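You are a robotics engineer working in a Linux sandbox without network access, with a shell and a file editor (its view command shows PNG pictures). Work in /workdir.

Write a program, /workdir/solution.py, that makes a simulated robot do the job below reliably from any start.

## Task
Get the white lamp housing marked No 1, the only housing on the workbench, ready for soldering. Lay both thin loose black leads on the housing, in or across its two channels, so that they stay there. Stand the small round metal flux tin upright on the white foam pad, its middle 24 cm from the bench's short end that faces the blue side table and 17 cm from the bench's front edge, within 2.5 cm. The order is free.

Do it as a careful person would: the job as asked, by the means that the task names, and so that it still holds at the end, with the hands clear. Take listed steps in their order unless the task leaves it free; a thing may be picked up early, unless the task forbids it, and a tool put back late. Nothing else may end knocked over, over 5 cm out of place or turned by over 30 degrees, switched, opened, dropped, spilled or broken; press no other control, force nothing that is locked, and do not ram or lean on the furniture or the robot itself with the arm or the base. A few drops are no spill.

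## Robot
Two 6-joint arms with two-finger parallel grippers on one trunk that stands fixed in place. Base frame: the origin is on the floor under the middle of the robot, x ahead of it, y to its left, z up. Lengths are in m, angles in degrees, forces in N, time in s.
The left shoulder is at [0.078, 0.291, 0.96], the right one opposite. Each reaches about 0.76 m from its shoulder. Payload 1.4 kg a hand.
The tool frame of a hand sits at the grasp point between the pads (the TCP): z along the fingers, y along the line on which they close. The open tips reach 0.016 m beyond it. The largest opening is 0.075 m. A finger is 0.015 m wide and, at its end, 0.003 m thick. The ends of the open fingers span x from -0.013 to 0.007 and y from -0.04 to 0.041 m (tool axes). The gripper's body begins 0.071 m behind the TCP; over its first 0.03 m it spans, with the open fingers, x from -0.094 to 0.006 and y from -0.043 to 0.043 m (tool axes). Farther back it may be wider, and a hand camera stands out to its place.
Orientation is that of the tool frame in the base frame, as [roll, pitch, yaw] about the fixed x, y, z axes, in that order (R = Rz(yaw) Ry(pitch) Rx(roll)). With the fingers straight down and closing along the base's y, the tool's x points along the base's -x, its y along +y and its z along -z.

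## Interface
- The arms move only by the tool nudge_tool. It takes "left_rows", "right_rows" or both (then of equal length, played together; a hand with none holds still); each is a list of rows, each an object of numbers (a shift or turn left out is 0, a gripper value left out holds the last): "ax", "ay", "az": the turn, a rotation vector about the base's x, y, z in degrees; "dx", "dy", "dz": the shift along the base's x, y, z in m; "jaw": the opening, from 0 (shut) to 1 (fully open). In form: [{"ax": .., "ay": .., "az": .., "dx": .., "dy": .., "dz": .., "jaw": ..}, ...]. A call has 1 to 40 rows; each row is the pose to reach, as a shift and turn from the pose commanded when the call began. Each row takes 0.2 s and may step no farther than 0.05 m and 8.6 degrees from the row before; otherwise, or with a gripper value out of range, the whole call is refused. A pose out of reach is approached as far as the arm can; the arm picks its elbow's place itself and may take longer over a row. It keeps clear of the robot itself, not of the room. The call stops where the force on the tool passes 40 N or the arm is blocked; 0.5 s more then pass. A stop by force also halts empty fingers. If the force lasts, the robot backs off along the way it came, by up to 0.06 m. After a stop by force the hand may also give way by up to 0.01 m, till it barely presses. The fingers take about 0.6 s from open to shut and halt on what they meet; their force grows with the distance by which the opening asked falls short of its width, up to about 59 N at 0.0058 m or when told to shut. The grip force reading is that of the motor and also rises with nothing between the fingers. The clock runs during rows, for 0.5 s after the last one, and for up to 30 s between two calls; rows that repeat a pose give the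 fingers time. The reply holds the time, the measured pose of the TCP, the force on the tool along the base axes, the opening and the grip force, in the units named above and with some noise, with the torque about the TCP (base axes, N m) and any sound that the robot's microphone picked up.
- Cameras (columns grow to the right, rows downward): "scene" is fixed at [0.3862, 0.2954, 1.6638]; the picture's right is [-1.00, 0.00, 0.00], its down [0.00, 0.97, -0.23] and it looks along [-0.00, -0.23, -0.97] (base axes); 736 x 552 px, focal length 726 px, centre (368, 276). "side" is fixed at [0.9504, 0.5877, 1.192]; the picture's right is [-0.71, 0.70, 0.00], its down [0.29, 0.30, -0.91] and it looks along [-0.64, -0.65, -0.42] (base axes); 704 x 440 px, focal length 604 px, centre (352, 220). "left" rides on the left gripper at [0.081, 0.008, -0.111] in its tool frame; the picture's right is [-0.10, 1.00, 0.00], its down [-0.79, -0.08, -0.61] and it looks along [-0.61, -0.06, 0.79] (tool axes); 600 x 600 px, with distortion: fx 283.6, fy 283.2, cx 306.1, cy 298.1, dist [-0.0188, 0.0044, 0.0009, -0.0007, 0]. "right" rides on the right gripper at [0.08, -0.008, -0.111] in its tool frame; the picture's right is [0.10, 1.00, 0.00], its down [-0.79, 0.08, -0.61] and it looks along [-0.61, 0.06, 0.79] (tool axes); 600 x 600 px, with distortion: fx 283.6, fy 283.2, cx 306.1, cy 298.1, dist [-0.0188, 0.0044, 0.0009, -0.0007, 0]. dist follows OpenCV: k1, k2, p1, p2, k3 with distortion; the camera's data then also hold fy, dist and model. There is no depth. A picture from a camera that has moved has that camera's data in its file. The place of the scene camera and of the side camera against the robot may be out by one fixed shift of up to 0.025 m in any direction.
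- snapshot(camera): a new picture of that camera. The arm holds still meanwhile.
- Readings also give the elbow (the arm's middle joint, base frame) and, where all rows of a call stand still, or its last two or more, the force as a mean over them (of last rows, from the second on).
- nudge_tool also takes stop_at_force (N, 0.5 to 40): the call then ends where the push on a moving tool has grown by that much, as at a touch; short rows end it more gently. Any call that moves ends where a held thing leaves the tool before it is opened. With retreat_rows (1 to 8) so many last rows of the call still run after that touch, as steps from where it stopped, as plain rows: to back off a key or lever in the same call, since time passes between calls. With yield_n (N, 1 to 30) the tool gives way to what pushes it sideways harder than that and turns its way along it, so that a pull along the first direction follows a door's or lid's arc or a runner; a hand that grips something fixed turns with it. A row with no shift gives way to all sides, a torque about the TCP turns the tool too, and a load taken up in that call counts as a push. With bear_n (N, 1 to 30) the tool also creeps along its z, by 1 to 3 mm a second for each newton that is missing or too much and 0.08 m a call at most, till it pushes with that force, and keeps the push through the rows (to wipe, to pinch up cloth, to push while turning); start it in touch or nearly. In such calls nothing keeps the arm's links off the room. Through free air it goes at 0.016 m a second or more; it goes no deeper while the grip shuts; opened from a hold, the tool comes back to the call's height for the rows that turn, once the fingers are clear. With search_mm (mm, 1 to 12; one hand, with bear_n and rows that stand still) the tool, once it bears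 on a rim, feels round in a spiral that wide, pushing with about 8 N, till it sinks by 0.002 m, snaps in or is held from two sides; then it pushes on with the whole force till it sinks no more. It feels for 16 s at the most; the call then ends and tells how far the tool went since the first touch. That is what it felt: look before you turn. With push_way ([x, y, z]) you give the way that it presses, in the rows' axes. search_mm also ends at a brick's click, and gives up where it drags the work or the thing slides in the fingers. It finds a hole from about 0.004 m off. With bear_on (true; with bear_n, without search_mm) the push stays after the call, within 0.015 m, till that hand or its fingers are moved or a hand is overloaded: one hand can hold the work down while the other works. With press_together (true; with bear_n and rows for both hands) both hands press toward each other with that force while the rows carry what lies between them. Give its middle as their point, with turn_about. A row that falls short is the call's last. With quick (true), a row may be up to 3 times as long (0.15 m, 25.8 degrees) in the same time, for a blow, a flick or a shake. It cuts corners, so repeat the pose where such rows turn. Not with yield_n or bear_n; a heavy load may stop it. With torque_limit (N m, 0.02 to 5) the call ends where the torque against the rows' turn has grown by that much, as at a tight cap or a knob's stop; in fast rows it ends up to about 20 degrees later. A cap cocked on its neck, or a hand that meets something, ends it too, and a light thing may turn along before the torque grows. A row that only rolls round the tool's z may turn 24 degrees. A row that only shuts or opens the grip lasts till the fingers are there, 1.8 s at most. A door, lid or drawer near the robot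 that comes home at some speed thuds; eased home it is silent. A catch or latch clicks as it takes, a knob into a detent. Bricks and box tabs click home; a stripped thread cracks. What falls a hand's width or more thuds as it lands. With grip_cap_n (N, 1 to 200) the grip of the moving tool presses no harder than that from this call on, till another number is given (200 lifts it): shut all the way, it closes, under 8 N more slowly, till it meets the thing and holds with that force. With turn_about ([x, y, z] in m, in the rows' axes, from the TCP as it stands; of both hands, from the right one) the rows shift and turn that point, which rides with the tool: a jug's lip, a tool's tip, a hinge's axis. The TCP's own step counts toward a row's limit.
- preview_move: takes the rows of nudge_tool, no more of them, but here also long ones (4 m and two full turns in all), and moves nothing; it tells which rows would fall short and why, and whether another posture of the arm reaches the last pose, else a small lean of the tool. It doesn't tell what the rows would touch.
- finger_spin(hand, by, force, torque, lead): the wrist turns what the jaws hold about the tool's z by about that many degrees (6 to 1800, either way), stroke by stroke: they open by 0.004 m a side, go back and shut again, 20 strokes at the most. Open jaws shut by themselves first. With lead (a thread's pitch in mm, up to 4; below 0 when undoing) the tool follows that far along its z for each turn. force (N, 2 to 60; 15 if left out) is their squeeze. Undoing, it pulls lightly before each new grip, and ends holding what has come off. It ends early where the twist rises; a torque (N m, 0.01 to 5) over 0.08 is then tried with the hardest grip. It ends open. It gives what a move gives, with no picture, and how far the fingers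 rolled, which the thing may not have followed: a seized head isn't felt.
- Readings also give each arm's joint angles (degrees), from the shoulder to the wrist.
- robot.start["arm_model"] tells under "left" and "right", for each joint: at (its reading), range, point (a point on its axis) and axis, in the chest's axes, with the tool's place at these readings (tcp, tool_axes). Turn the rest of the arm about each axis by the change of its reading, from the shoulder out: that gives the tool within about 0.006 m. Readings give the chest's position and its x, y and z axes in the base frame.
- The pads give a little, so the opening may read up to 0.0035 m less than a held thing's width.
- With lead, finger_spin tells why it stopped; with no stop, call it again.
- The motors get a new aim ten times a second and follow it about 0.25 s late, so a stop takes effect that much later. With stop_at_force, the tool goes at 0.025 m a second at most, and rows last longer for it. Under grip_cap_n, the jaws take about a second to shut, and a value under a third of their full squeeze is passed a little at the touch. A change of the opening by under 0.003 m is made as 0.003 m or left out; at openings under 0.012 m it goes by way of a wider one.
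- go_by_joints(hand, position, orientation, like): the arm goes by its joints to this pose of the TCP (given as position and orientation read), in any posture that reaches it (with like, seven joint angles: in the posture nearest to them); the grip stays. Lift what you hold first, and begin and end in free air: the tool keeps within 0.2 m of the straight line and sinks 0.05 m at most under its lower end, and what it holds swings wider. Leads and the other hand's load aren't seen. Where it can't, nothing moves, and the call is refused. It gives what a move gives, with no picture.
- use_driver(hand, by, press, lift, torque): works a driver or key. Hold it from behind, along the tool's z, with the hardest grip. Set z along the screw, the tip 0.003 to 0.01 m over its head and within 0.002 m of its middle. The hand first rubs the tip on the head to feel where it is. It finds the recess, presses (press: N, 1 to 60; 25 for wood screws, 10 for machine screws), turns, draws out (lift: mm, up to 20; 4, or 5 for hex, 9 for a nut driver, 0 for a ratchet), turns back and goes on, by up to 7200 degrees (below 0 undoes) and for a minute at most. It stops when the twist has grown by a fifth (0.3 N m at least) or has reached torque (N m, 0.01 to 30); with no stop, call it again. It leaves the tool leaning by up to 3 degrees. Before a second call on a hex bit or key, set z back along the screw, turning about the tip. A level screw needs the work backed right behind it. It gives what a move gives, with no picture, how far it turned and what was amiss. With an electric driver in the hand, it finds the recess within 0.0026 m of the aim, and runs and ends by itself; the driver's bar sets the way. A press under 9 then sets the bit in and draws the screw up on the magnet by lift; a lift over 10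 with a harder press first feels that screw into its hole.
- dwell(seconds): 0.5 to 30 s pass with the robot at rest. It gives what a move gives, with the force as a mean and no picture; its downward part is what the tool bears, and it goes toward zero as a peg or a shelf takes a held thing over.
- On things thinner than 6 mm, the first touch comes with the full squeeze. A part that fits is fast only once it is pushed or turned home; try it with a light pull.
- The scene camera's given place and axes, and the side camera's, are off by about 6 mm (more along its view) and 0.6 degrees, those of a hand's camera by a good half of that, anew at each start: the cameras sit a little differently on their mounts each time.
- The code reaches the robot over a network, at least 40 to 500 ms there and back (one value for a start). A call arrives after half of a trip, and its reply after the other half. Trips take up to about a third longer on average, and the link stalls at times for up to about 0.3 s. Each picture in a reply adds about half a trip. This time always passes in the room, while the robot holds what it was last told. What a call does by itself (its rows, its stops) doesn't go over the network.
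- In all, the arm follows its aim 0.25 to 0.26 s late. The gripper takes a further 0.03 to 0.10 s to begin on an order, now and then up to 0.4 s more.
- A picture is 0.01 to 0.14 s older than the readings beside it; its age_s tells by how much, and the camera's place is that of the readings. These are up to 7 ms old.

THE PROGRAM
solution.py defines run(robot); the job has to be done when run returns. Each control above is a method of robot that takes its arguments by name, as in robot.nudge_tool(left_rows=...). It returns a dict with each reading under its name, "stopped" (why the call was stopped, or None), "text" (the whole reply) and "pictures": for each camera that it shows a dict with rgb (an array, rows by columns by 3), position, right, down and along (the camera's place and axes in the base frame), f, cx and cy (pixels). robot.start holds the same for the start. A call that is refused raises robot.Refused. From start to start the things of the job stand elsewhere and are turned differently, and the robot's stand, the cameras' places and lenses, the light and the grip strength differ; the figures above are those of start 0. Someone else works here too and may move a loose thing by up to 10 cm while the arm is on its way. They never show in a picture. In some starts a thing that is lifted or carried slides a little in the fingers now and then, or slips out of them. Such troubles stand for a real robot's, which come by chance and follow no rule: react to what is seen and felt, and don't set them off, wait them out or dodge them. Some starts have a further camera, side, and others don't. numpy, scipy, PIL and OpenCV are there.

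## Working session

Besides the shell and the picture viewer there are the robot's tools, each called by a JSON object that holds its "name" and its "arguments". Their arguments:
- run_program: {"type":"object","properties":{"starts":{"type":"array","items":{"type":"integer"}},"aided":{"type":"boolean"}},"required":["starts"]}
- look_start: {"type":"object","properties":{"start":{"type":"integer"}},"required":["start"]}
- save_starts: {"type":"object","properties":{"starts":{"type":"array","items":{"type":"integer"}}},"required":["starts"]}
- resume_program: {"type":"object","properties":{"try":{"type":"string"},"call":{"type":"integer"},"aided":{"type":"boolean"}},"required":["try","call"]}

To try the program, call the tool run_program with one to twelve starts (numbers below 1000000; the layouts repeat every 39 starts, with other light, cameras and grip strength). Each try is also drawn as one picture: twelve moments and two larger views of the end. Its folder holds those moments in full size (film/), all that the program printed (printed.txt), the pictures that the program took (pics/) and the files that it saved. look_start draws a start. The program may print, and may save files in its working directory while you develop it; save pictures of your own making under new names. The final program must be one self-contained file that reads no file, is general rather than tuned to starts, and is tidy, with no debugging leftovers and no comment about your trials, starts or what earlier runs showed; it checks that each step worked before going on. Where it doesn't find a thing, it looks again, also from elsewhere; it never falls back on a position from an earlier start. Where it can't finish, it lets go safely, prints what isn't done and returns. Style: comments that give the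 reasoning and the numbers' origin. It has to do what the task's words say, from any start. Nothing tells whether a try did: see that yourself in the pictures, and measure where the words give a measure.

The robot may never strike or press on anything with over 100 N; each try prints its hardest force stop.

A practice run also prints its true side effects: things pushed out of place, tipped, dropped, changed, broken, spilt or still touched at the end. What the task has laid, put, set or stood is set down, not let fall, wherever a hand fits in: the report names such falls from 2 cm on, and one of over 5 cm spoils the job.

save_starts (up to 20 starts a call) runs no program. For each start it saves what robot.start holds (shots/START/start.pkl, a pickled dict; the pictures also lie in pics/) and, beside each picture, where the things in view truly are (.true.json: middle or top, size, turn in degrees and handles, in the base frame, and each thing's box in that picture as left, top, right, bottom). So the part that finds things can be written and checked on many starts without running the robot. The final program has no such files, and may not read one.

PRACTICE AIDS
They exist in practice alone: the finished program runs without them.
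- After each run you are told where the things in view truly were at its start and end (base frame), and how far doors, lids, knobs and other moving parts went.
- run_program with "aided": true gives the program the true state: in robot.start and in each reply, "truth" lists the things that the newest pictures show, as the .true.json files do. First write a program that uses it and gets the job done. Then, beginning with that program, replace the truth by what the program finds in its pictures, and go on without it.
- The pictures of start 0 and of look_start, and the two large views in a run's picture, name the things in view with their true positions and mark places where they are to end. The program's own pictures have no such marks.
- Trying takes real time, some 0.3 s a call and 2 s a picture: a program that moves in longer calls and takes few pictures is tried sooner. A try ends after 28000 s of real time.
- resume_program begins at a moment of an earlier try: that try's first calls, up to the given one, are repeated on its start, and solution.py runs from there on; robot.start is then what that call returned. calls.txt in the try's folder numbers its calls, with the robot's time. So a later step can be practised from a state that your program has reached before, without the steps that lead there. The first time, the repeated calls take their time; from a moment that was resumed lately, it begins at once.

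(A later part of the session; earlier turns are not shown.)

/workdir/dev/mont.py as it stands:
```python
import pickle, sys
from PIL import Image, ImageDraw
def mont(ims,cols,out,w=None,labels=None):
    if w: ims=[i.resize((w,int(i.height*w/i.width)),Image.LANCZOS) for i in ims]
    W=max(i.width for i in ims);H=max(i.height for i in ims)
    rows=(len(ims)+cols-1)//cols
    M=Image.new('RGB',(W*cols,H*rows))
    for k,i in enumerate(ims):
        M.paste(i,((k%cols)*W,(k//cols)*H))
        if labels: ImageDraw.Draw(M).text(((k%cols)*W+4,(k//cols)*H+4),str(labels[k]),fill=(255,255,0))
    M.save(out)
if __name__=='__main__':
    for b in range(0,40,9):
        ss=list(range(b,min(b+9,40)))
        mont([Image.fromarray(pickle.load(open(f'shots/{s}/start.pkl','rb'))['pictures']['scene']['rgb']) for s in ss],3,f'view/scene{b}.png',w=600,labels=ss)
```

```bash
cd /workdir; cat src/f_plan.py src/y_debug.py
```

```text
class Obstacles:
    """What stands on the bench, as balls; shift is how far from them a hand's camera has found the things."""

    def __init__(self, parts):
        self.tree = cKDTree(np.vstack([np.zeros((1, 3))] + [points for _, points in parts]))
        self.radii = np.concatenate([[0.0]] + [np.full(len(points), radius) for radius, points in parts] + [[0.0]])
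        self.shift = np.zeros(3)

    def gap(self, points, tips, Rs):
        """For each pose, how near the points that ride with the hand come to anything (up to 4 cm)."""
        world = tips[:, None] + points @ Rs.transpose(0, 2, 1) - self.shift
        distance, nearest = self.tree.query(world, distance_upper_bound=0.06)
        lever = np.linalg.norm(points, axis=1)
        room = np.minimum(distance - self.radii[nearest], np.where(lever > 0.1, world[..., 2] - PAD_Z, np.inf))
        return (room - 0.05 * lever).min(1).clip(max=0.04)


def options(*ranges):
    return np.array(list(itertools.product(*ranges)), float).T


def pose_cost(hand, tips, Rs, points, obstacles, cost):
    """Add to cost what tight room is worth; poses out of reach, also from 4 cm higher, cost infinitely much."""
    q, able = hand.chain.solve(tips, Rs, spare=6)
    cost = np.where(able, cost + ((58 - q[:, ELBOW]).clip(0) / 15) ** 2, np.inf)
    for tip, R in hand.tried:
        cost += 2 * np.exp(-((tips - tip) ** 2).sum(1) / 0.02 ** 2 - ((Rs - R) ** 2).sum((1, 2)) / 0.5 ** 2)
    if able.any():
        gap = obstacles.gap(points, tips[able], Rs[able])
        above = hand.chain.solve(tips[able] + 0.04 * UP, Rs[able], q[able])[1]
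        cost[able] += np.where(above & (gap > 0.0), 10 * (1 - gap / 0.015).clip(0) ** 2, np.inf)
    return cost


def held_lead(R, end):
    """A pinched lead in the tool's axes: from its end on the camera's side through the tip and on along the jaws."""
    onward = -heading(bearing(R[:, 0])) * max(LEAD_LENGTH - np.linalg.norm(end), 0.0)
    return (polyline([end, np.zeros(3), onward]) + 0.002 * UP) @ R


def lead_grasps(hand, line, housing, obstacles):
    """Ways to pinch a lead, the best first: cost, tip, attitude, opening, and the end on the camera's side."""
    shift, sense, skew, lean = options(range(-24, 25, 6), (0, 180), range(-60, 61, 15), range(10, 46, 7))
    index = np.int32(len(line) // 2 + shift).clip(4, len(line) - 5)
    tips = line[index] - (LEAD_Z - PAD_Z) * UP
    yaws = bearing(line[index + 4] - line[index - 4]) + sense + skew
    Rs, openings = attitude(yaws, lean), 0.026 + 0.0003 * np.abs(skew)
    ends = -heading(yaws) * (LEAD_LENGTH / 2 + np.where(sense, -0.002, 0.002) * shift)[:, None]
    sight = obstacles.gap(np.linspace(0.25, 1, 8)[:, None] * (CAMERA - TIP), tips + 0.02 * UP, Rs)
    cost = (shift / 12) ** 2 + (skew / 25) ** 2 + ((lean - 17) / 20) ** 2 + 4 * (1 - sight / 0.02).clip(0, 1)
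    on_top = tips[:, 2] > HOUSING_Z - 0.01
    swept = tips[:, None] + np.linspace(-1, 1, 15)[:, None] * (openings[:, None, None] / 2 + 0.005) * Rs[:, None, :, 1]
    solid = housing_pattern(*np.moveaxis((swept - housing[:3]) @ turn(UP, housing[3]), -1, 0)[:2]) == 0
    cost = np.where(on_top & solid.any(1) & ~solid.all(1), np.inf, cost)
    judged = tips + 0.018 * UP * (on_top & within(housing, FLANGE, tips))[:, None]
    for opening in np.unique(openings):
        some = openings == opening
        cost[some] = pose_cost(hand, judged[some], Rs[some], hand_points(opening), obstacles, cost[some])
    return [(cost[k], tips[k], Rs[k], openings[k], ends[k]) for k in np.argsort(cost)[:40] if np.isfinite(cost[k])]


def way_out(hand, line, tip, R, cable, obstacles):
    """The level shift that draws a lead, pinched at tip, clear of the cable; zero if they don't cross."""
    distance = cKDTree(np.vstack([np.zeros((1, 3)), cable])[:, :2]).query(line[:, :2])[0]
    crossing, pinched = distance.argmin(), np.linalg.norm(line - tip, axis=1).argmin()
    if distance.min() > 0.005:
        return np.zeros(3)
    beyond = np.linalg.norm(line[0 if crossing < pinched else -1] - line[crossing])
    veer = np.arange(-45.0, 46.0, 15.0)
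    ways = (beyond + 0.025) * heading(bearing(tip - line[crossing]) + veer)
    points = np.vstack([hand_points(0.004), hand.load])
    cost = pose_cost(hand, tip + ways + 0.018 * UP, np.tile(R, (len(veer), 1, 1)), points, obstacles, (veer / 30) ** 2)
    D('  way out', ways[cost.argmin()], cost)  #D
    return ways[cost.argmin()] * np.isfinite(cost.min())


def lead_place(hand, R, load, housing, laid, obstacles):
    """The best way to lay the held lead across both channels: cost, tip and attitude."""
    slot, sense, slant = options(np.arange(-0.04, 0.041, 0.01), (0, 180), range(-40, 41, 10))
    flat = load @ R.T
    turns = turn(UP, housing[3] + 90 + sense + slant - bearing(flat[-1] - flat[0]))
    lines = flat @ turns.transpose(0, 2, 1)
    tips = at_height(housing[:2] + slot[:, None] * heading(housing[3])[:2] - lines.mean(1)[:, :2], HOUSING_Z)
    cost = (slant / 20) ** 2 + ((np.abs(slot) - 0.02) / 0.015) ** 2
    if laid:
        apart = cKDTree(np.vstack(laid)[:, :2]).query((tips[:, None] + lines)[..., :2])[0].min(1)
        cost += 10 * (1 - apart / 0.022).clip(0) ** 2
    else:
        cost += 0.3 * (slot * (heading(housing[3]) @ (hand.chain.points[0] - housing[:3])) > 0)
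    cost = pose_cost(hand, tips + 0.018 * UP, turns @ R, hand_points(0.016), obstacles, cost)
    best = cost.argmin()
    return cost[best], tips[best], turns[best] @ R


def lead_plan(hands, line, seen):
    """The pinch that is best for both picking and laying: cost, hand, line and the grasp's figures; or None."""
    obstacles, best = seen.obstacles(line), (np.inf,)
    for hand, extra in zip(hands, (0.0, 2.0)):
        for cost, tip, R, opening, end in lead_grasps(hand, line, seen.housing, obstacles) if extra < best[0] else []:
            if cost + extra >= best[0] - 0.3:
                break
            cost += extra + min(10, lead_place(hand, R, held_lead(R, end), seen.housing, seen.laid, obstacles)[0])
            if cost < best[0]:
                best = cost, hand, line, tip, R, opening, end
    return best if np.isfinite(best[0]) else None


PINCH_DEPTH, PINCH_OPENING = 0.010, 0.021


def tin_points(rim):
    ring = (TIN_RADIUS + 0.001) * heading(np.arange(0, 360, 12.0))
    return rim + np.vstack([ring, ring - TIN_HEIGHT * UP, 0.5 * ring - TIN_HEIGHT * UP])


def wall_point(rim, R, side):
    """Where the fingertips pinch the wall: on the line of closing, down by the flux."""
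    return rim + side * (TIN_RADIUS - 0.002) * R[..., 1] - PINCH_DEPTH * UP


def tin_plan(hand, rim, spots, obstacles):
    """The best way to pinch the tin and stand it on the first of the spots that allows it.

    Gives the cost, the side of the wall, the attitude, the spot and the attitude there.
    """
    side, yaw, lean = options((1, -1), range(-180, 180, 6), range(10, 50, 3))
    Rs, points = attitude(yaw, lean), hand_points(PINCH_OPENING)
    cost = pose_cost(hand, wall_point(rim, Rs, side[:, None]), Rs, points, obstacles, ((lean - 20) / 25) ** 2)
    if np.isinf(cost.min()):
        return (np.inf,)
    grasp, swing = options(np.argsort(cost)[:min(60, np.isfinite(cost).sum())], range(-90, 91, 15))
    grasp = np.int32(grasp)
    turned = turn(UP, swing) @ Rs[grasp]
    for spot in spots:
        total = pose_cost(hand, wall_point(spot, turned, side[grasp, None]), turned, points, obstacles,
                          cost[grasp] + (swing / 90) ** 2)
        best = total.argmin()
        if total[best] < cost.min() + 4:
            return total[best], side[grasp[best]], Rs[grasp[best]], spot, turned[best]
    return (np.inf,)


def refuge(hand, spots, obstacles):
    """Tip and attitude that set the hand's load down on the first of the spots with room for it, or None."""
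    index, swing = options(range(len(spots)), range(-120, 121, 30))
    Rs = turn(UP, swing) @ hand.grasp
    loads = hand.load @ Rs.transpose(0, 2, 1)
    tips = at_height(spots[np.int32(index)] - loads.mean(1), PAD_Z - loads[..., 2].min(1))
    points = np.vstack([hand_points(PINCH_OPENING), hand.load])
    cost = pose_cost(hand, tips + 0.01 * UP, Rs, points, obstacles, 0.1 * index + (swing / 90) ** 2)
    return (tips[cost.argmin()], Rs[cost.argmin()]) if np.isfinite(cost.min()) else None


class Debug:
    f=None; peeks=True; blind=False
    def __call__(s,*a):
        def fm(x):
            if isinstance(x,(float,np.floating)): return f'{x:.4g}'
            if isinstance(x,np.ndarray): return '['+' '.join(f'{v:.4f}'.rstrip('0') for v in x.ravel())+']'
            if isinstance(x,list): return '('+', '.join(map(fm,x))+')'
            return str(x)
        if s.f: print(*map(fm,a),file=s.f,flush=True)
    def yl(s,R): return int(round(bearing(-R[:,0]+R[:,2]))),int(round(np.degrees(np.arccos(-R[2,2]))))
    def moved(s,hand,aim,r): s(f'      #{s.n} t{r["time_s"]:.0f}',hand.name[0],hand.tip,'aim',(aim-hand.tip).round(3),'F',np.round(r[hand.name+'_force']),'op',hand.opening,r['stopped'] or '')
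    line=None; drops={}
    def draw(s,view,tag):
        if not s.f or s.line is None: return
        im=np.uint8(255*(view.rgb/255)**0.7*(1-0.3*view.hidden.clip(0,1)[...,None]))
        for p in view.project(s.line[::2]): cv2.circle(im,tuple(np.int32(p.round())),1,(0,255,0),-1)
        cv2.imwrite(f'o_{s.n:03d}_{tag}.jpg',im[:420,:,::-1]); s.line=None
    def drop(s,hand,kind,tip,R,obstacles):
        if not s.drops.get(kind): return
        lo,hi=s.drops[kind].pop(0)
        if hi==0: return
        share=np.random.default_rng(int(abs(hand.tip[0])*1e7)).uniform(lo,hi)
        q=hand.q+share*(hand.chain.solve(tip,R)[0][0]-hand.q); (t,),(r,)=hand.chain.forward(q[None])
        go(hand,at_height(t,max(hand.tip[2],tip[2]) if kind=='lead' else s.level(hand,t,r,obstacles)),r,obstacles)
        s('FORCED DROP',kind,share,hand.tip); hand.load=None; hand.grip(0.025); raise Setback('forced drop %s %.2f'%(kind,share))
    def level(s,hand,t,r,obstacles):
        pts=np.vstack([hand_points(hand.opening),hand.load]); zs=np.arange(0.80,0.95,0.01)
        g=obstacles.gap(pts,at_height(np.tile(t,(len(zs),1)),zs),np.tile(r,(len(zs),1,1)))
        bad=np.flatnonzero(g<0.018); return zs[min(bad[-1]+1,len(zs)-1)] if len(bad) else zs[0]
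    def peek(s,hand):
        if s.peeks: hand.robot.snapshot(camera=hand.name)
    def begin(s,robot):
        import pickle
        s.f=open('log.txt','w'); s.n=0; rec=open('calls.pkl','wb')
        def slim(r): return {**r,'pictures':{c:{k:v for k,v in p.items() if k!='rgb'} for c,p in r['pictures'].items()}}
        pickle.dump(('start',{},slim(robot.start)),rec); seen={}
        class Proxy:
            start=robot.start; Refused=robot.Refused
            def __getattr__(p,name):
                def call(**kw):
                    s.n+=1; r=getattr(robot,name)(**kw); pickle.dump((name,kw,slim(r)),rec); rec.flush()
                    if name=='snapshot': s(f'    pic #{s.n}',kw['camera'])
                    return r
                return call
        return Proxy()
D=Debug()
```

```bash
cd /workdir; cat src/g_job.py
```

```text
GOAL_FROM_END, GOAL_FROM_FRONT = 0.24, 0.17
GOAL_SLACK = 0.013


class Survey:
    """What is where on the bench, gathered from one view or more."""

    def __init__(self, bench=None):
        self.bench = bench
        self.view = self.housing = self.stand = self.tin = None
        self.cable, self.loose, self.laid = np.zeros((0, 3)), [], []

    def missing(self):
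        found = {"the bench's corner": self.bench, "the housing": self.housing, "the iron's stand": self.stand,
                 "the tin": self.tin, "a lead": True if len(self.loose + self.laid) >= 2 else None}
        return [name for name, thing in found.items() if thing is None]

    def read(self, view, before=None):
        """Look in this view for whatever is still missing."""
        self.view, self.bench = self.view or view, self.bench or find_bench(view)
        if self.housing is None:
            pose = find_housing(view)
            if pose is not None:
                self.housing = np.r_[raised(view, pose[:3], HOUSING_Z), pose[3:]]
        if self.stand is None and self.bench:
            self.stand = find_stand(view, self.bench)
        if not len(self.cable):
            cable = find_cable(view)
            self.cable = raised(view, cable, np.where(self.on_plate(cable, 0.02), PLATE_Z + 0.006, LEAD_Z))
        if self.tin is None:
            self.tin = find_tin(view, WORK_AREA, self.rim_height)
        if self.bench and self.housing is not None and len(self.loose + self.laid) < 2:
            self.read_leads(view, before)

    def read_leads(self, view, before):
        chart = Chart(view, LAID_Z, [self.housing[:2] - 0.13, self.housing[:2] + 0.13])
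        band = within(self.housing, np.array([GASKET[0] - 0.005, 0.09]), chart.xy)
        lines = find_leads(chart, dark_lines(chart) * band, dark_lines(chart, 0.25) * band,
                           self.housing[3] + np.arange(35, 146, 5), 0.6)
        upper, lower = [line for line in lines if within(self.housing, FLANGE, line.mean(0), -0.012)], []
        chart = Chart(view, LEAD_Z)
        floor = at_height(chart.xy, LEAD_Z)
        if before and before.housing is not None and np.allclose(view.position, before.view.position):
            fresh = new_lines(chart, Chart(before.view, LEAD_Z)) * on_bench(self.bench, chart.xy, -0.06)
            then, now = (within(pose, FLANGE, raised(view, floor, HOUSING_Z), 0.004) for pose in (before.housing, self.housing))
            if (then != now).sum() > 250:
                fresh = np.where(then | now, fresh.clip(max=0.3), fresh)
            D('  moved', (then != now).sum())  #D
            lower += find_leads(chart, fresh, fresh, cover=0.6)
        solid = sum(view.outline(np.vstack([points for _, points in parts]))
                    for parts in (self.housing_parts(), self.stand_parts()[:-1]) if parts)
        clear = (cv2.dilate(lookup(solid, view.project(floor)), chart.disc(0.004)) == 0) & on_bench(self.bench, chart.xy, 0.012)
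        lower += find_leads(chart, dark_lines(chart) * clear, dark_lines(chart, 0.25) * clear)
        leads = []
        for line in upper + sorted(lower, key=len, reverse=True):
            seen = view.project(line)
            if all(np.percentile(cKDTree(view.project(other)).query(seen)[0], 40) > 3 for other in leads):
                leads.append(self.drape(view, line))
        laid = [line for line in leads if self.spans(line)]
        self.laid = max(self.laid, laid[:2], key=len)
        loose = max(self.loose, [line for line in leads if not self.spans(line)], key=len)
        self.loose = loose[:3] if len(self.laid) < 2 else []

    def drape(self, view, line):
        """A traced line at its true heights: on the pad, the plate or the housing, or sloping down from that."""
        top = raised(view, line, LAID_Z)
        over = within(self.housing, FLANGE, top)
        height = LEAD_Z + (PLATE_Z - PAD_Z) * self.on_plate(raised(view, line, PLATE_Z))
        if over.any():
            height = np.maximum(height, LAID_Z - 0.5 * cKDTree(top[over]).query(top)[0])
        return raised(view, line, height)

    def spans(self, line):
        """Whether a lead lies across both channels, with its weight well on the housing."""
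        across = (line - self.housing[:3]) @ heading(self.housing[3] + 90)
        middle = line[np.abs(across).argmin()]
        short, long = sorted((-across.min(), across.max()))
        return short > 0.025 and long - short < 0.07 and within(self.housing, FLANGE, middle, -0.008)

    def on_plate(self, xy, margin=0.0):
        return np.zeros(xy.shape[:-1], bool) if self.stand is None else within(self.stand, PLATE, xy, margin)

    def rim_height(self, xy):
        return (PLATE_Z if self.on_plate(xy) else PAD_Z) + TIN_HEIGHT

    def goal(self):
        corner, inward, along = self.bench
        return corner + GOAL_FROM_FRONT * inward + GOAL_FROM_END * along

    def tin_stands(self):
        return bool(self.bench) and self.tin is not None and np.linalg.norm(self.tin[:2] - self.goal()) < GOAL_SLACK

    def housing_parts(self):
        body = box(np.r_[-FLANGE, BENCH_Z - HOUSING_Z], np.r_[FLANGE, 0.0], 0.006)
        return [] if self.housing is None else [(0.0, placed(body, self.housing[None])[0])]

    def stand_parts(self):
        parts = [(0.0, box(np.r_[-PLATE, BENCH_Z], np.r_[PLATE, PLATE_Z], 0.006))]
        parts += [(radius, polyline(rod)) for radius, rod in STAND_RODS]
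        return [] if self.stand is None else [(radius, placed(points, self.stand[None])[0]) for radius, points in parts]

    def obstacles(self, but=None):
        parts = [(0.003, self.cable)] + self.housing_parts() + self.stand_parts()
        if self.tin is not None and self.tin is not but:
            parts.append((0.0, tin_points(self.tin)))
        return Obstacles(parts + [(0.004, line) for line in self.loose + self.laid if line is not but])

    def spots(self):
        """Places on the pad round the tin's goal, at the height of its rim, the nearest first."""
        steps = np.arange(-0.15, 0.151, 0.03)
        grid = options(steps, steps, [0.0]).T
        spots = at_height(self.goal(), PAD_Z + TIN_HEIGHT) + grid[np.argsort(np.linalg.norm(grid, axis=1))]
        return spots[on_bench(self.bench, spots, 0.08)]


def travel(hand, goal, obstacles, jaw=None):
    """Go to a posture by the joints' direct way, lifted over whatever is under it."""
    chain, points = hand.chain, hand_points(max(hand.opening, jaw or 0))
    margin, pace = (0.035, 0.035) if hand.load is None else (0.018, 0.018)
    if hand.load is not None:
        points = np.vstack([points, hand.load])
    path = np.vstack([hand.q, chain.sweep(hand.q, goal, pace)])
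    tips, Rs = chain.forward(path)
    heights = np.linspace(tips[0, 2], tips[-1, 2], len(tips))
    for level in np.arange(0.95, heights.min() - 0.01, -0.01):
        low = np.flatnonzero(heights < level + 0.01)
        if len(low):
            heights[low[obstacles.gap(points, at_height(tips[low], level), Rs[low]) < margin]] = level + 0.01
    heights = ndimage.maximum_filter1d(heights, 3)
    over = chain.solve(at_height(tips, heights), Rs, path)[0]
    up, down = (chain.line(path[k], chain.forward(over[k][None])[0][0], None, pace) for k in (0, -1))
    D(' travel', hand.name, 'to', tips[-1], 'heights', heights[::3].round(2))  #D
    hand.follow(np.vstack([up[:-1], over, down[-2::-1], goal]), jaw)


def go(hand, tip, R, obstacles, jaw=None):
    travel(hand, hand.chain.solve(tip, R)[0][0], obstacles, jaw)


def pinch(hand, what, load, R):
    hand.grip(0.0)
    D('  gripped', hand.opening)  #D
    if not HELD[0] < hand.opening < HELD[1]:
        raise Setback(f"the fingers didn't close on {what}")
    hand.load, hand.grasp = load, R


def release(hand, opening):
    hand.ease()
    hand.load = None
    hand.grip(opening)
    hand.move(hand.tip + 0.045 * UP, pace=0.012)


class Job:
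    def __init__(self, robot):
        self.robot = robot
        self.hands = Hand(robot, "left"), Hand(robot, "right")
        self.shift = np.zeros(3)
        self.seen, self.first = Survey(), None

    def park(self):
        for hand in self.hands:
            if not hand.parked():
                travel(hand, hand.rest, self.seen.obstacles())

    def fixed_view(self, camera):
        return View(self.robot.snapshot(camera=camera)["pictures"][camera], self.shift)

    def views(self):
        """The bench as the scene camera sees it, and then from elsewhere for as long as more is asked for."""
        self.park()
        if not D.blind:  #D
         yield self.fixed_view("scene")  #D
        yield self.fixed_view("scene")  #F
        if "side" in self.robot.start["pictures"]:
            yield self.fixed_view("side")
        for hand, y in zip(self.hands, (0.17, -0.08)):
            for lean in (0.0, 25.0):
                go(hand, np.array([0.42, y, 0.96]), attitude(0.0, lean), self.seen.obstacles(), 0.01)
                yield hand.view()
            self.park()
        if not D.blind:  #D
         yield self.fixed_view("scene")  #D
        yield self.fixed_view("scene")  #F

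    def survey(self):
        seen = Survey(self.seen.bench)
        for view in self.views():
            seen.read(view, self.first)
            D('survey missing', seen.missing()) if seen.missing() else 0  #D
            if not seen.missing():
                break
        self.seen, self.first = seen, self.first or seen
        self.park()
        D('survey housing', seen.housing, 'tin', seen.tin, 'goal', seen.bench and seen.goal(), 'loose', [l.mean(0) for l in seen.loose], 'laid', [l.mean(0) for l in seen.laid])  #D

    def sight_housing(self, hand):
        """How far from its surveyed place a hand above the housing finds it, or None."""
        middle = self.seen.housing[:3]
        pose = find_housing(hand.view(), [middle[:2] - 0.16, middle[:2] + 0.16], 3.0, self.seen.housing)
        if pose is None or abs((pose[3] - self.seen.housing[3] + 90) % 180 - 90) > 12:
            return None
        level = Rotation.from_euler("xy", pose[4:], degrees=True).as_matrix()
        return hand.tip + (pose[:3] - hand.tip) @ level - middle

    def calibrate(self):
        shots = [(View(self.robot.start["pictures"][hand.name]), hand.tip, hand.R) for hand in self.hands]
        self.park()
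        for hand, shot in zip(self.hands, shots):
            hand.calibrate([shot, (hand.view(), hand.tip, hand.R)])
            D('mount', hand.name, hand.mount)  #D
        hand = self.hands[0]
        for _ in range(3):
            pose = find_housing(self.fixed_view("scene"))
            if pose is None:
                continue
            self.shift[2] += HOUSING_Z - pose[2]
            self.seen.housing = np.r_[pose[:2], HOUSING_Z, pose[3:]]
            reach = pose[:2] - hand.chain.points[0, :2]
            R = attitude(bearing(reach) + 20, np.interp(np.linalg.norm(reach), [0.43, 0.60], [15, 40]))
            go(hand, at_height(pose, HOUSING_Z + 0.09), R, self.seen.obstacles(), 0.01)
            offset = self.sight_housing(hand)
            self.park()
            again = find_housing(self.fixed_view("scene"))
            if offset is not None and again is not None and np.linalg.norm((again - pose)[:2]) < 0.008:
                self.shift[:2] += offset[:2]
                hand.correct(0.7 * offset[2] * UP)
                D('shift', self.shift, 'seen', offset + self.seen.housing[:3])  #D
                return

    def choose_lead(self):
        def doubt(line):
            failures = sum(cKDTree(line).query(tip)[0] < 0.012 for hand in self.hands for tip, _ in hand.tried)
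            return 0.025 * failures - np.linalg.norm(line[-1] - line[0])

        plans = filter(None, (lead_plan(self.hands, line, self.seen) for line in sorted(self.seen.loose, key=doubt)))
        best = min(itertools.islice(plans, 2 - len(self.seen.laid)), key=lambda plan: plan[0], default=None)
        if best is None:
            raise Setback("no hand can get at a lead")
        D('lead plan', best[0], best[1].name, best[3], D.yl(best[4]), best[5])  #D
        return best[1:]

    def pick_lead(self, hand, line, tip, R, opening, end):
        obstacles, surveyed = self.seen.obstacles(line), (line, tip)
        go(hand, tip + 0.065 * UP, R, obstacles, opening)
        top = placed(box(np.r_[-FLANGE, -0.002], np.r_[FLANGE, 0.0], 0.1), self.seen.housing[None])[0]
        for aside, lengthwise, height in ((0.04, 0.03, 0.024), (0.012, 0.01, 0.013)):
            view = hand.view()
            if line[:, 2].max() < HOUSING_Z:
                view.hidden += view.outline(top)
            shift = track_lead(view, line, tip + (LEAD_Z - PAD_Z) * UP, aside, lengthwise)
            D.draw(view, 'trk')  #D
            if shift is not None:
                tip, line, top = tip + shift, line + shift, top + shift
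            elif aside > 0.02:
                raise Setback("the lead isn't where it was")
            hand.move(tip + height * UP, R, pace=0.012)
        hand.touch_down(tip[2] - 0.02)
        pinch(hand, "a lead", held_lead(R, end), R)
        way = way_out(hand, *surveyed, R, self.seen.cable, obstacles)
        hand.move(hand.tip + 0.014 * UP, pace=0.01)
        if way.any():
            hand.move(hand.tip + way, pace=0.008)
        hand.move(at_height(hand.tip, max(hand.tip[2], HOUSING_Z + 0.04)))
        view = hand.view()
        found = held_end(view, hand.tip, end)
        D.draw(view, 'end')  #D
        D('  held end', 0 if found is None else np.linalg.norm(found - hand.tip), found is not None, 'planned', np.linalg.norm(end))  #D
        if found is not None:
            end = found - hand.tip
            hand.load = held_lead(R, end)
        if not 0.025 < np.linalg.norm(end) < 0.09:
            raise Setback("the lead is held too near its end")

    def lay_lead(self):
        hand, line, tip, R, opening, end = self.choose_lead()
        hand.tried.append((tip, R))
        self.pick_lead(hand, line, tip, R, opening, end)
        obstacles = self.seen.obstacles(line)
        cost, tip, R = lead_place(hand, R, hand.load, self.seen.housing, self.seen.laid, obstacles)
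        D('place plan', cost, tip, D.yl(R))  #D
        if cost > 5 + 1.5 * len(hand.tried):
            raise Setback("the lead can't be laid well as it is held")
        D.drop(hand, 'lead', tip + 0.04 * UP, R, obstacles)  #D
        go(hand, tip + 0.04 * UP, R, obstacles)
        offset = self.sight_housing(hand)
        D('  offset', offset)  #D
        if offset is None or np.linalg.norm(offset) > 0.025:
            raise Setback("the housing isn't where it was")
        hand.move(tip + offset + 0.015 * UP, R, pace=0.012)
        if not hand.touch_down(tip[2] + offset[2] - 0.02):
            raise Setback("the lead didn't come to rest on the housing")
        release(hand, 0.016)
        hand.tried.pop()

    def choose_pinch(self, obstacles):
        """Straight to the goal if a hand can; otherwise to a free spot on the way, for the other hand."""
        rim, goal = self.seen.tin, at_height(self.seen.goal(), PAD_Z + TIN_HEIGHT)
        spots = self.seen.spots()
        room = obstacles.tree.query(at_height(spots, PAD_Z + 0.01))[0] - TIN_RADIUS
        nearer = np.linalg.norm(spots - goal, axis=1) < np.linalg.norm(rim - goal) - 0.04
        for choices in ([goal], spots[nearer & (room > 0.025)]):
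            best = min(((*tin_plan(hand, rim, choices, obstacles), hand) for hand in self.hands), key=lambda plan: plan[0])
            if np.isfinite(best[0]):
                D('tin plan', best[0], best[5].name, best[1], D.yl(best[2]), best[3], D.yl(best[4]))  #D
                return best[1:]
        raise Setback("no hand can get at the tin")

    def move_tin(self):
        rim = self.seen.tin
        obstacles = self.seen.obstacles(rim)
        side, R, spot, turned, hand = self.choose_pinch(obstacles)
        back, tip = -np.cross(R[:, 1], UP), wall_point(rim, R, side)
        hand.tried.append((tip, R))
        go(hand, tip + 0.115 * UP + 0.02 * back, R, obstacles, PINCH_OPENING)
        pose = None
        for spread, standoff in ((0.012, 0.06 * UP + 0.01 * back), (0.005, 0.024 * UP), (0.003, 0.0)):
            view = hand.view()
            pose, value = sight_tin(view, rim) if pose is None else fit_tin(view, pose, [spread] * 3 + [0, 3, 3])
            D('  tin fit', pose, value)  #D
            if value < 0.55 or np.linalg.norm(pose[:3] - rim) > 4 * spread:
                raise Setback("the tin isn't where it was")
            rim, tip = pose[:3], placed(wall_point(np.zeros(3), R, side)[None], pose[None])[0, 0]
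            hand.move(tip + standoff, R, pace=0.01)
        D('  at depth', hand.tip - tip)  #D
        D.peek(hand)  #D
        obstacles.shift = rim - self.seen.tin
        end = wall_point(spot + obstacles.shift, turned, side)
        pinch(hand, "the tin's wall", (tin_points(rim) - tip) @ R, R)
        hand.move(hand.tip + 0.018 * UP, pace=0.008)
        hand.move(hand.tip + 0.014 * UP + 0.018 * back, pace=0.008)
        D.peek(hand)  #D
        D.drop(hand, 'tin', end + 0.025 * UP, turned, obstacles)  #D
        go(hand, end + 0.025 * UP, turned, obstacles)
        if not hand.touch_down(end[2] - 0.025):
            raise Setback("the tin didn't come to rest on the pad")
        release(hand, PINCH_OPENING)
        hand.tried.pop()

    def withdraw(self, hand):
        """Set down what the hand holds at its safe place, let go and come up."""
        if hand.load is not None:
            obstacles = self.seen.obstacles()
            place = refuge(hand, self.seen.spots(), obstacles)
            if place:
                with contextlib.suppress(Setback):
                    go(hand, place[0] + 0.025 * UP, place[1], obstacles)
            with contextlib.suppress(Setback):
                hand.touch_down(PAD_Z - 0.02)
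        if not hand.parked():
            hand.load = None
            for _ in range(2):
                with contextlib.suppress(Setback):
                    return release(hand, max(hand.opening, PINCH_OPENING))

    def attempt(self, step):
        try:
            step()
            return True
        except Setback as why:
            print("Setback:", why)
            D('SETBACK', why)  #D
            for hand in self.hands:
                self.withdraw(hand)
            return False

    def work(self):
        self.attempt(self.calibrate)
        tries = {self.lay_lead: 9, self.move_tin: 7, None: 3}
        while True:
            surveyed, seen = self.attempt(self.survey), self.seen
            if not surveyed:
                step = None
            elif seen.loose and tries[self.lay_lead]:
                step = self.lay_lead
            elif seen.stand is not None and seen.tin is not None and not seen.tin_stands() and tries[self.move_tin]:
                step = self.move_tin
            else:
                break
            if not tries[step]:
                break
            tries[step] -= 1
            if step:
                self.attempt(step)
        self.attempt(self.park)
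        self.report()

    def report(self):
        seen = self.seen
        undone = [f"{name} wasn't found" for name in seen.missing()]
        if len(seen.laid) < 2:
            undone.append(f"{len(seen.laid)} of the 2 leads are seen on the housing")
        if not seen.tin_stands():
            undone.append("the tin isn't seen at its place on the pad")
        print("Not done: " + "; ".join(undone) if undone else "Done: both leads lie on the housing and the tin stands at its place.")


def run(robot):
    robot = D.begin(robot)  #D
    Job(robot).work()
```

```bash
cd /workdir; ls runs | tail -15; cat dev/lg.sh; cat dev/sub.py; cat dev/resurvey.py; cat dev/show.py; cat dev/brief.py; cat dev/ends.py
```

```text
018_start116
018_start117
018_start118
019_start119
019_start120
019_start121
019_start122
019_start123
019_start124
019_start125
019_start132
019_start134
019_start138
019_start141
019_start157
#!/bin/bash
# brief log
grep -v -E "lead candidate|strength|^  stand|^  bench|^    pic|^  housing" /workdir/runs/$1/log.txt | cut -c1-${2:-150}
def sub(p,*pairs):
    p='/workdir/src/'+p; t=open(p).read()
    for a,b in zip(pairs[::2],pairs[1::2]):
        assert t.count(a)==1,(p,a,t.count(a)); t=t.replace(a,b)
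    open(p,'w').write(t)
# usage: resurvey.py RUNGLOB [draw indices] : redo the surveys of recorded runs
from replay import *
ims=[]
for d in sorted(sum([glob.glob('/workdir/runs/'+g) for g in sys.argv[1].split(',')],[])):
    run=d.split('/')[-1]
    L=open(d+'/log.txt').read().splitlines(); sh=vec([l for l in L if l.startswith('shift')][0])
    gs=[g for n,cam,g,h,l in shots(run) if cam=='scene'][2:]
    first=None; bench=None; out=[]
    for k,g in enumerate(gs):
        v=S.View(g(),sh); s=S.Survey(bench); t0=time.time(); s.read(v,first); first=first or s; bench=s.bench
        out.append(f'{len(s.laid)}+{len(s.loose)}'+''.join('(%.0f,z%.0f)'%(1000*np.linalg.norm(l[-1]-l[0]),1000*(l[:,2].max()-.766)) for l in s.loose)+('' if s.tin is not None else ' NOTIN'))
        if len(sys.argv)>2 and (sys.argv[2]=='all' or str(k) in sys.argv[2].split(',')):
            im=cv2.resize(g8(v.rgb,0.7),None,fx=2,fy=2,interpolation=cv2.INTER_CUBIC)
            for ls,c in ((s.laid,(0,255,0)),(s.loose,(255,0,0))):
                for l in ls:
                    for p in v.project(l[::3]): cv2.circle(im,tuple(np.int32(2*p+0.5)),1,c,-1)
            c=np.int32(2*v.project(s.housing[:3]+[0.04,0.06,0])); im=np.pad(im,((250,250),(250,250),(0,0)))
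            cv2.putText(im,f'{run[9:]}:{k}',(c[0]+10,c[1]+25),0,0.7,(255,255,0),2)
            ims.append(Image.fromarray(im[c[1]:c[1]+500,c[0]:c[0]+500]))
    print(run,*out,'%.1fs'%(time.time()-t0),flush=True)
if ims: mont(ims,min(4,len(ims)),'/workdir/view/a.png',w=400)
import pickle,sys,glob
sys.path.insert(0,'/workdir/dev')
from mont import mont
from PIL import Image
# usage: show.py run cam(s) cols width [first last]
run,cams,cols,w=sys.argv[1],sys.argv[2].split(','),int(sys.argv[3]),int(sys.argv[4])
fs=[f for f in sorted(glob.glob(f'/workdir/runs/{run}/pics/*.png')) if f.split('_')[-1][:-4] in cams and '/000_' not in f]
if len(sys.argv)>5: fs=fs[int(sys.argv[5]):int(sys.argv[6])]
mont([Image.open(f) for f in fs],cols,'/workdir/view/a.png',w=w,labels=[f.split('/')[-1] for f in fs])
import sys,glob,re,os
import numpy as np
for d in sorted(glob.glob(f'/workdir/runs/{sys.argv[1]}_*')):
    L=open(d+'/log.txt').read().splitlines()
    miss=np.array([[float(x) for x in re.findall(r'-?\d+',l.replace('.',' '))] for l in L if l.startswith('       miss')])
    out=[os.path.basename(d)[4:],f'miss rms {np.sqrt((miss[:,:3]**2).mean(0)).round(1)} max {np.abs(miss[:,:3]).max():.0f} elbow {miss[:,3].min():.0f}']
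    out+=['T'+' '.join(l.split()[3:7]) for l in L if l.startswith('tin plan')]
    out+=['\n    trk',' '.join('%.0f/%.0f(%.2f)'%(1000*float(l.split()[1]),1000*float(l.split()[2]),float(l.split()[-1])) for l in L if l.startswith('  track'))]
    out+=['tin',' '.join(l.split()[-1][1:4] for l in L if l.startswith('  tin fit')),'grip',' '.join('%.1f'%(1000*float(l.split()[-1])) for l in L if l.startswith('  gripped'))]
    out+=['end',' '.join('%.0f%s/%.0f'%(1000*float(l.split()[2]),'' if 'True' in l else '?',1000*float(l.split()[-1])) for l in L if l.startswith('  held end'))]
    out+=['\n    '+l[:110] for l in L if l.startswith(('SETBACK','survey missing'))]
    print(*out)
# usage: ends.py RUNGLOB : last scene picture of each try, redrawn from above, first cable in magenta
from replay import *
ims=[];lab=[]
for d in sorted(sum([glob.glob('/workdir/runs/'+g) for g in sys.argv[1].split(',')],[])):
    run=d.split('/')[-1]
    if os.path.exists(d+'/calls.pkl'):
        gs=[g for n,cam,g,h,l in shots(run) if cam=='scene']; a,b=S.View(gs[0]()),S.View(gs[-1]())
    else:
        fs=sorted(glob.glob(d+'/pics/*_scene.png'))
        def pic(f): 
            j=json.load(open(f[:-4]+'.json')); j=j.get('camera',j); return S.View({**j,'rgb':np.array(Image.open(f).convert('RGB'))})
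        a,b=pic(fs[1]),pic(fs[-1])
    H=S.find_housing(b); area=[H[:2]+[-0.09,-0.16],H[:2]+[0.25,0.34]]
    ch=S.Chart(b,0.79,area,0.001); im=g8(ch.rgb,0.7).copy()
    for p in S.raised(a,S.find_cable(a)[::5],0.79): cv2.circle(im,tuple(np.int32((p[:2]-ch.low)[::-1]/0.001)),0,(255,0,255),-1)
    ims.append(Image.fromarray(im[::-1,::-1])); lab.append(run[9:])
mont(ims,4,'/workdir/view/a.png',w=450,labels=lab)
```

```bash
cd /workdir; d=$(ls -d runs/019*134*); echo $d; ls $d $d/pics; grep -v '^      #\|miss\|travel' $d/log.txt | cut -c1-220
```

```text
runs/019_start134
runs/019_start134:
calls.pkl
calls.txt
film
film.png
log.txt
o_012_trk.jpg
o_014_trk.jpg
o_023_end.jpg
o_038_trk.jpg
o_040_trk.jpg
o_049_end.jpg
o_084_trk.jpg
o_086_trk.jpg
o_096_end.jpg
pics
printed.txt
solution.py

runs/019_start134/pics:
000_left.json
000_left.png
000_right.json
000_right.png
000_scene.json
000_scene.png
000_side.json
000_side.png
004_left.json
004_left.png
005_right.json
005_right.png
006_scene.json
006_scene.png
009_left.json
009_left.png
012_scene.json
012_scene.png
013_scene.json
013_scene.png
016_left.json
016_left.png
018_left.json
018_left.png
028_left.json
028_left.png
031_left.json
031_left.png
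044_scene.json
044_scene.png
047_left.json
047_left.png
049_left.json
049_left.png
060_left.json
060_left.png
063_left.json
063_left.png
075_scene.json
075_scene.png
078_right.json
078_right.png
080_right.json
080_right.png
083_right.json
083_right.png
085_right.json
085_right.png
089_right.json
089_right.png
100_scene.json
100_scene.png
103_left.json
103_left.png
105_left.json
105_left.png
116_left.json
116_left.png
118_left.json
118_left.png
131_scene.json
131_scene.png
    pic #3 left
mount left [0.0009 0.0022 0.0004]
    pic #4 right
mount right [-0.0024 0.003 0.005]
    pic #5 scene
  housing [0.4291 -0.0585 0.8044 91.4059 0. 0.] 0.1575 0.6278
    pic #7 left
  housing [0.4387 -0.0651 0.817 91.2238 -2.3342 -4.9105] 0.1972 0.671
    pic #9 scene
  housing [0.429 -0.0586 0.8107 91.4075 0. 0.] 0.1664 0.6283
shift [0.0031 -0.0035 0.0066] seen [0.4321 -0.062 0.8161]
    pic #10 scene
  bench [0.676 1. 1.] 0.4934 -0.25 0.8589
  housing [0.4321 -0.0621 0.8107 91.4134 0. 0.] 0.1642 0.6284
  stand [0.5862 -0.0849 31.7255] 1.511
  tin candidate [0.5716 -0.1214] 0.5854 0.9876
  lead candidate 0.2899 [0.4722 -0.0719]
  lead candidate 1 [0.622 0.114]
    strength length 0.1452
  lead candidate 1 [0.522 0.104]
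    strength length 0.1307
  lead candidate 0.8784 [0.834 -0.04]
    strength length 0.1947
  lead candidate 0.74 [0.392 -0.282]
survey housing [0.4322 -0.0619 0.811 91.4134 0. 0.] tin [0.5716 -0.1214 0.795] goal [0.5517 0.1531] loose ([0.6195 0.1386 0.766], [0.5168 0.116 0.766]) laid ()
lead plan 0.3581 left [0.5164 0.1169 0.762] (-62, 17) 0.026
    pic #12 left
  track -0.01 -0.01467 -2 seen 0.9509 cover 1
    pic #14 left
  track 0.006667 -0.0016 -2 seen 1 cover 1
  gripped 0.0028
    pic #23 left
  held end 0.0685 True planned 0.07
place plan 0.313 [0.4309 -0.0399 0.811] (-2, 17)
    pic #25 left
  housing [0.4376 -0.0643 0.8128 91.2327 -2.6534 -4.7561] 0.1952 0.648
  offset [0.0023 -0.0006 0.0002]
    pic #36 scene
  housing [0.4321 -0.062 0.8109 91.3966 0. 0.] 0.1651 0.6236
  stand [0.5867 -0.0858 30.9976] 1.508
  tin candidate [0.5716 -0.1214] 0.5856 0.9871
  lead candidate 1 [0.4442 -0.0419]
    strength length 0.1162
  lead candidate 0.3424 [0.4702 -0.0439]
  moved 6
  lead candidate 1 [0.436 -0.06]
    strength length 0.1341
  lead candidate 0.3544 [0.474 -0.058]
  lead candidate 1 [0.622 0.114]
    strength length 0.1452
  lead candidate 0.8753 [0.834 -0.04]
    strength length 0.1947
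  lead candidate 0.7414 [0.392 -0.282]
survey housing [0.4322 -0.0619 0.811 91.3966 0. 0.] tin [0.5716 -0.1214 0.795] goal [0.5517 0.1531] loose ([0.6195 0.1386 0.766]) laid ([0.4338 -0.0401 0.8145])
lead plan 2.009 left [0.613 0.149 0.762] (-65, 38) 0.0305
    pic #38 left
  track 0 -0.02 0 seen 1 cover 1
    pic #40 left
  track 0.006667 0.0004 -2 seen 1 cover 1
  gripped 0.0028
  way out [-0.0173 0.0544 0.] [inf 2.6535 1.7395 0.0003 0.2503 1.0003 2.2503]
    pic #49 left
  held end 0.07017 True planned 0.058
place plan 5.35e-32 [0.4328 -0.0854 0.811] (7, 38)
    pic #51 left
  housing [0.4351 -0.0642 0.811 90.4257 -3.818 -3.3348] 0.1856 0.5711
  offset [0.0007 0.0003 0.0014]
    pic #61 scene
  housing [0.4321 -0.062 0.811 91.5287 0. 0.] 0.1671 0.6218
  stand [0.5866 -0.0857 31.0038] 1.519
  tin candidate [0.5716 -0.1214] 0.5847 0.9896
  lead candidate 1 [0.4441 -0.024]
    strength length 0.1269
  lead candidate 1 [0.4361 -0.082]
    strength length 0.1221
  lead candidate 0.3882 [0.4401 -0.016]
  moved 41
  lead candidate 1 [0.43 -0.044]
    strength length 0.1325
  lead candidate 1 [0.436 -0.104]
    strength length 0.1347
  lead candidate 0.384 [0.414 -0.04]
  lead candidate 0.8754 [0.834 -0.04]
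    strength length 0.1947
  lead candidate 0.7475 [0.392 -0.274]
survey housing [0.4321 -0.062 0.811 91.5287 0. 0.] tin [0.5716 -0.1214 0.795] goal [0.5517 0.1531] loose () laid ([0.431 -0.0253 0.8141], [0.4327 -0.0797 0.8143])
tin plan 3.546 right 1 (48, 49) [0.5517 0.1531 0.785] (48, 49)
    pic #63 right
  tin candidate [0.5971 -0.0954] 0.4856 0.9999
  tin fit [0.5853 -0.1028 0.8047 0. 2.0035 -1.9424] 0.6838
    pic #65 right
  tin fit [0.5835 -0.1037 0.8031 0. 1.9232 -1.631] 0.7103
    pic #67 right
  tin fit [0.5816 -0.106 0.803 0. 1.5452 -1.1691] 0.741
  at depth [0.0004 -0.0011 0.0002]
    pic #69 right
  gripped 0.0045
    pic #73 right
    pic #82 scene
  housing [0.4323 -0.0616 0.8118 91.6655 0. 0.] 0.1627 0.5952
  stand [0.5853 -0.0841 31.1917] 1.495
  tin candidate [0.5528 0.1487] 0.7106 1
  lead candidate 1 [0.4382 -0.082]
    strength length 0.1221
  lead candidate 0.8844 [0.4202 -0.006]
    strength length 0.0863
  lead candidate 0.3354 [0.4422 -0.072]
  moved 76
  lead candidate 1 [0.428 -0.02]
    strength length 0.1351
  lead candidate 1 [0.436 -0.104]
    strength length 0.1347
  lead candidate 0.5443 [0.552 0.154]
  lead candidate 0.8766 [0.834 -0.04]
    strength length 0.1947
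  lead candidate 0.7583 [0.392 -0.274]
survey housing [0.4322 -0.062 0.811 91.6655 0. 0.] tin [0.5528 0.1487 0.785] goal [0.5517 0.1531] loose ([0.4093 -0.01 0.8141]) laid ([0.4327 -0.0799 0.8142])
lead plan 1.36 left [0.3848 -0.0138 0.811] (10, 17) 0.0305
    pic #84 left
  track -0.015 0.001333 -6 seen 1 cover 0.8746
    pic #86 left
  track -0.01 -0.0024 -8 seen 1 cover 0.8124
  gripped 0.0028
    pic #96 left
  held end 0 False planned 0.046
place plan 0.02326 [0.4085 -0.0426 0.811] (2, 17)
    pic #98 left
  housing [0.4384 -0.07 0.8114 91.93 -3.0708 -4.2693] 0.1816 0.5974
  offset [0.0035 -0.0059 -0.0032]
    pic #109 scene
  housing [0.4351 -0.0661 0.8124 92.186 0. 0.] 0.163 0.5953
  stand [0.5853 -0.084 31.1376] 1.486
  tin candidate [0.5529 0.1487] 0.7098 1
  lead candidate 1 [0.4368 -0.0447]
    strength length 0.1263
  lead candidate 1 [0.4348 -0.0847]
    strength length 0.1201
  lead candidate 0.39 [0.4428 -0.0367]
  moved 1954
  lead candidate 0.5483 [0.552 0.154]
  lead candidate 0.8731 [0.834 -0.04]
    strength length 0.1947
  lead candidate 0.7404 [0.392 -0.274]
survey housing [0.4348 -0.0667 0.811 92.186 0. 0.] tin [0.5529 0.1487 0.785] goal [0.5517 0.1531] loose () laid ([0.4336 -0.0457 0.814], [0.4343 -0.0821 0.8143])
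```

```bash
cd /workdir; python3 - <<'E'
from PIL import Image
import sys
sys.path.insert(0,'dev')
from mont import mont
d='runs/019_start134/pics/'
fs=['044_scene','075_scene','100_scene','131_scene']
ims=[Image.open(d+f+'.png').crop((150,20,470,330)).resize((800,775),Image.BICUBIC) for f in fs]
mont(ims,2,'view/a.png',w=700,labels=fs)
E
awk '/tin plan/,/pic #82/' runs/019_start134/log.txt | cut -c1-170
```

```text
tin plan 3.546 right 1 (48, 49) [0.5517 0.1531 0.785] (48, 49)
 travel right to [0.5367 -0.1169 0.9] heights [1. 0.99 0.97 0.96 0.94 0.93 0.92]
      #62 t109 r [0.5365 -0.1162 0.8974] aim [-0.003 0.001 -0.007] F [4. 0. 2.] op 0.0213 
       miss [-0. 1. -3.] elbow 99 12
    pic #63 right
  tin candidate [0.5971 -0.0954] 0.4856 0.9999
  tin fit [0.5853 -0.1028 0.8047 0. 2.0035 -1.9424] 0.6838
      #64 t113 r [0.5577 -0.0916 0.8532] aim [0.001 0.003 -0.002] F [-5. -2. 0.] op 0.0213 
       miss [0. -1. -1.] elbow 95 6
    pic #65 right
  tin fit [0.5835 -0.1037 0.8031 0. 1.9232 -1.631] 0.7103
      #66 t115 r [0.5608 -0.085 0.8162] aim [-0.003 0.001 -0.009] F [-0. -0. 2.] op 0.0213 
       miss [-1. -1. -1.] elbow 97 -1
    pic #67 right
  tin fit [0.5816 -0.106 0.803 0. 1.5452 -1.1691] 0.741
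      #68 t116 r [0.5606 -0.0874 0.7933] aim [-0.004 -0.001 -0.01] F [-2. 0. 3.] op 0.0213 
       miss [0. -1. 0.] elbow 99 -6
  at depth [0.0004 -0.0011 0.0002]
    pic #69 right
      #70 t118 r [0.5603 -0.0873 0.7931] aim [-0.004 -0.002 -0.01] F [2. 1. 2.] op 0.0045 
  gripped 0.0045
      #71 t119 r [0.5595 -0.0869 0.8108] aim [0.005 0. 0.011] F [0. -0. -5.] op 0.0042 
       miss [-1. 0. -0.] elbow 98 -3
      #72 t120 r [0.5471 -0.1016 0.822] aim [-0.001 -0.001 0.007] F [6. 1. -2.] op 0.0042 
       miss [-0. -1. -3.] elbow 102 -3
    pic #73 right
 travel right to [0.5401 0.1879 0.808] heights [0.92 0.88 0.9 0.9 0.85 0.84]
      #74 t126 r [0.5377 0.1869 0.7983] aim [-0.001 0. -0.003] F [2. 1. 1.] op 0.0042 
       miss [-2. -1. -10.] elbow 35 23
      #75 t127 r [0.5395 0.1856 0.7925] aim [-0.003 -0.002 -0.012] F [6. 6. -0.] op 0.0042 
      #76 t128 r [0.5387 0.1874 0.7909] aim [-0.005 -0.002 -0.015] F [3. 3. 1.] op 0.0042 
      #77 t128 r [0.5402 0.1891 0.7903] aim [-0.006 -0.003 -0.019] F [-1. -1. 2.] op 0.0042 
      #78 t129 r [0.5418 0.1882 0.793] aim [-0.002 0.001 -0.003] F [8. 9. -2.] op 0.0042 
      #79 t130 r [0.5412 0.1891 0.7917] aim [-0.001 -0. -0.001] F [4. 5. -2.] op 0.0213 
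      #80 t132 r [0.543 0.1905 0.8415] aim [-0.001 0.001 0.008] F [-3. -4. -2.] op 0.0213 
       miss [2. 2. 5.] elbow 32 26
 travel right to [0.2199 -0.54 0.999] heights [0.85 0.87 0.91 0.93 0.91 0.93 0.94 0.96 0.98 0.99]
      #81 t139 r [0.2201 -0.5371 1.0062] aim [-0.004 -0.001 -0.005] F [-0. 2. -2.] op 0.0213 
       miss [0. 3. 7.] elbow 79 86
    pic #82 scene
```

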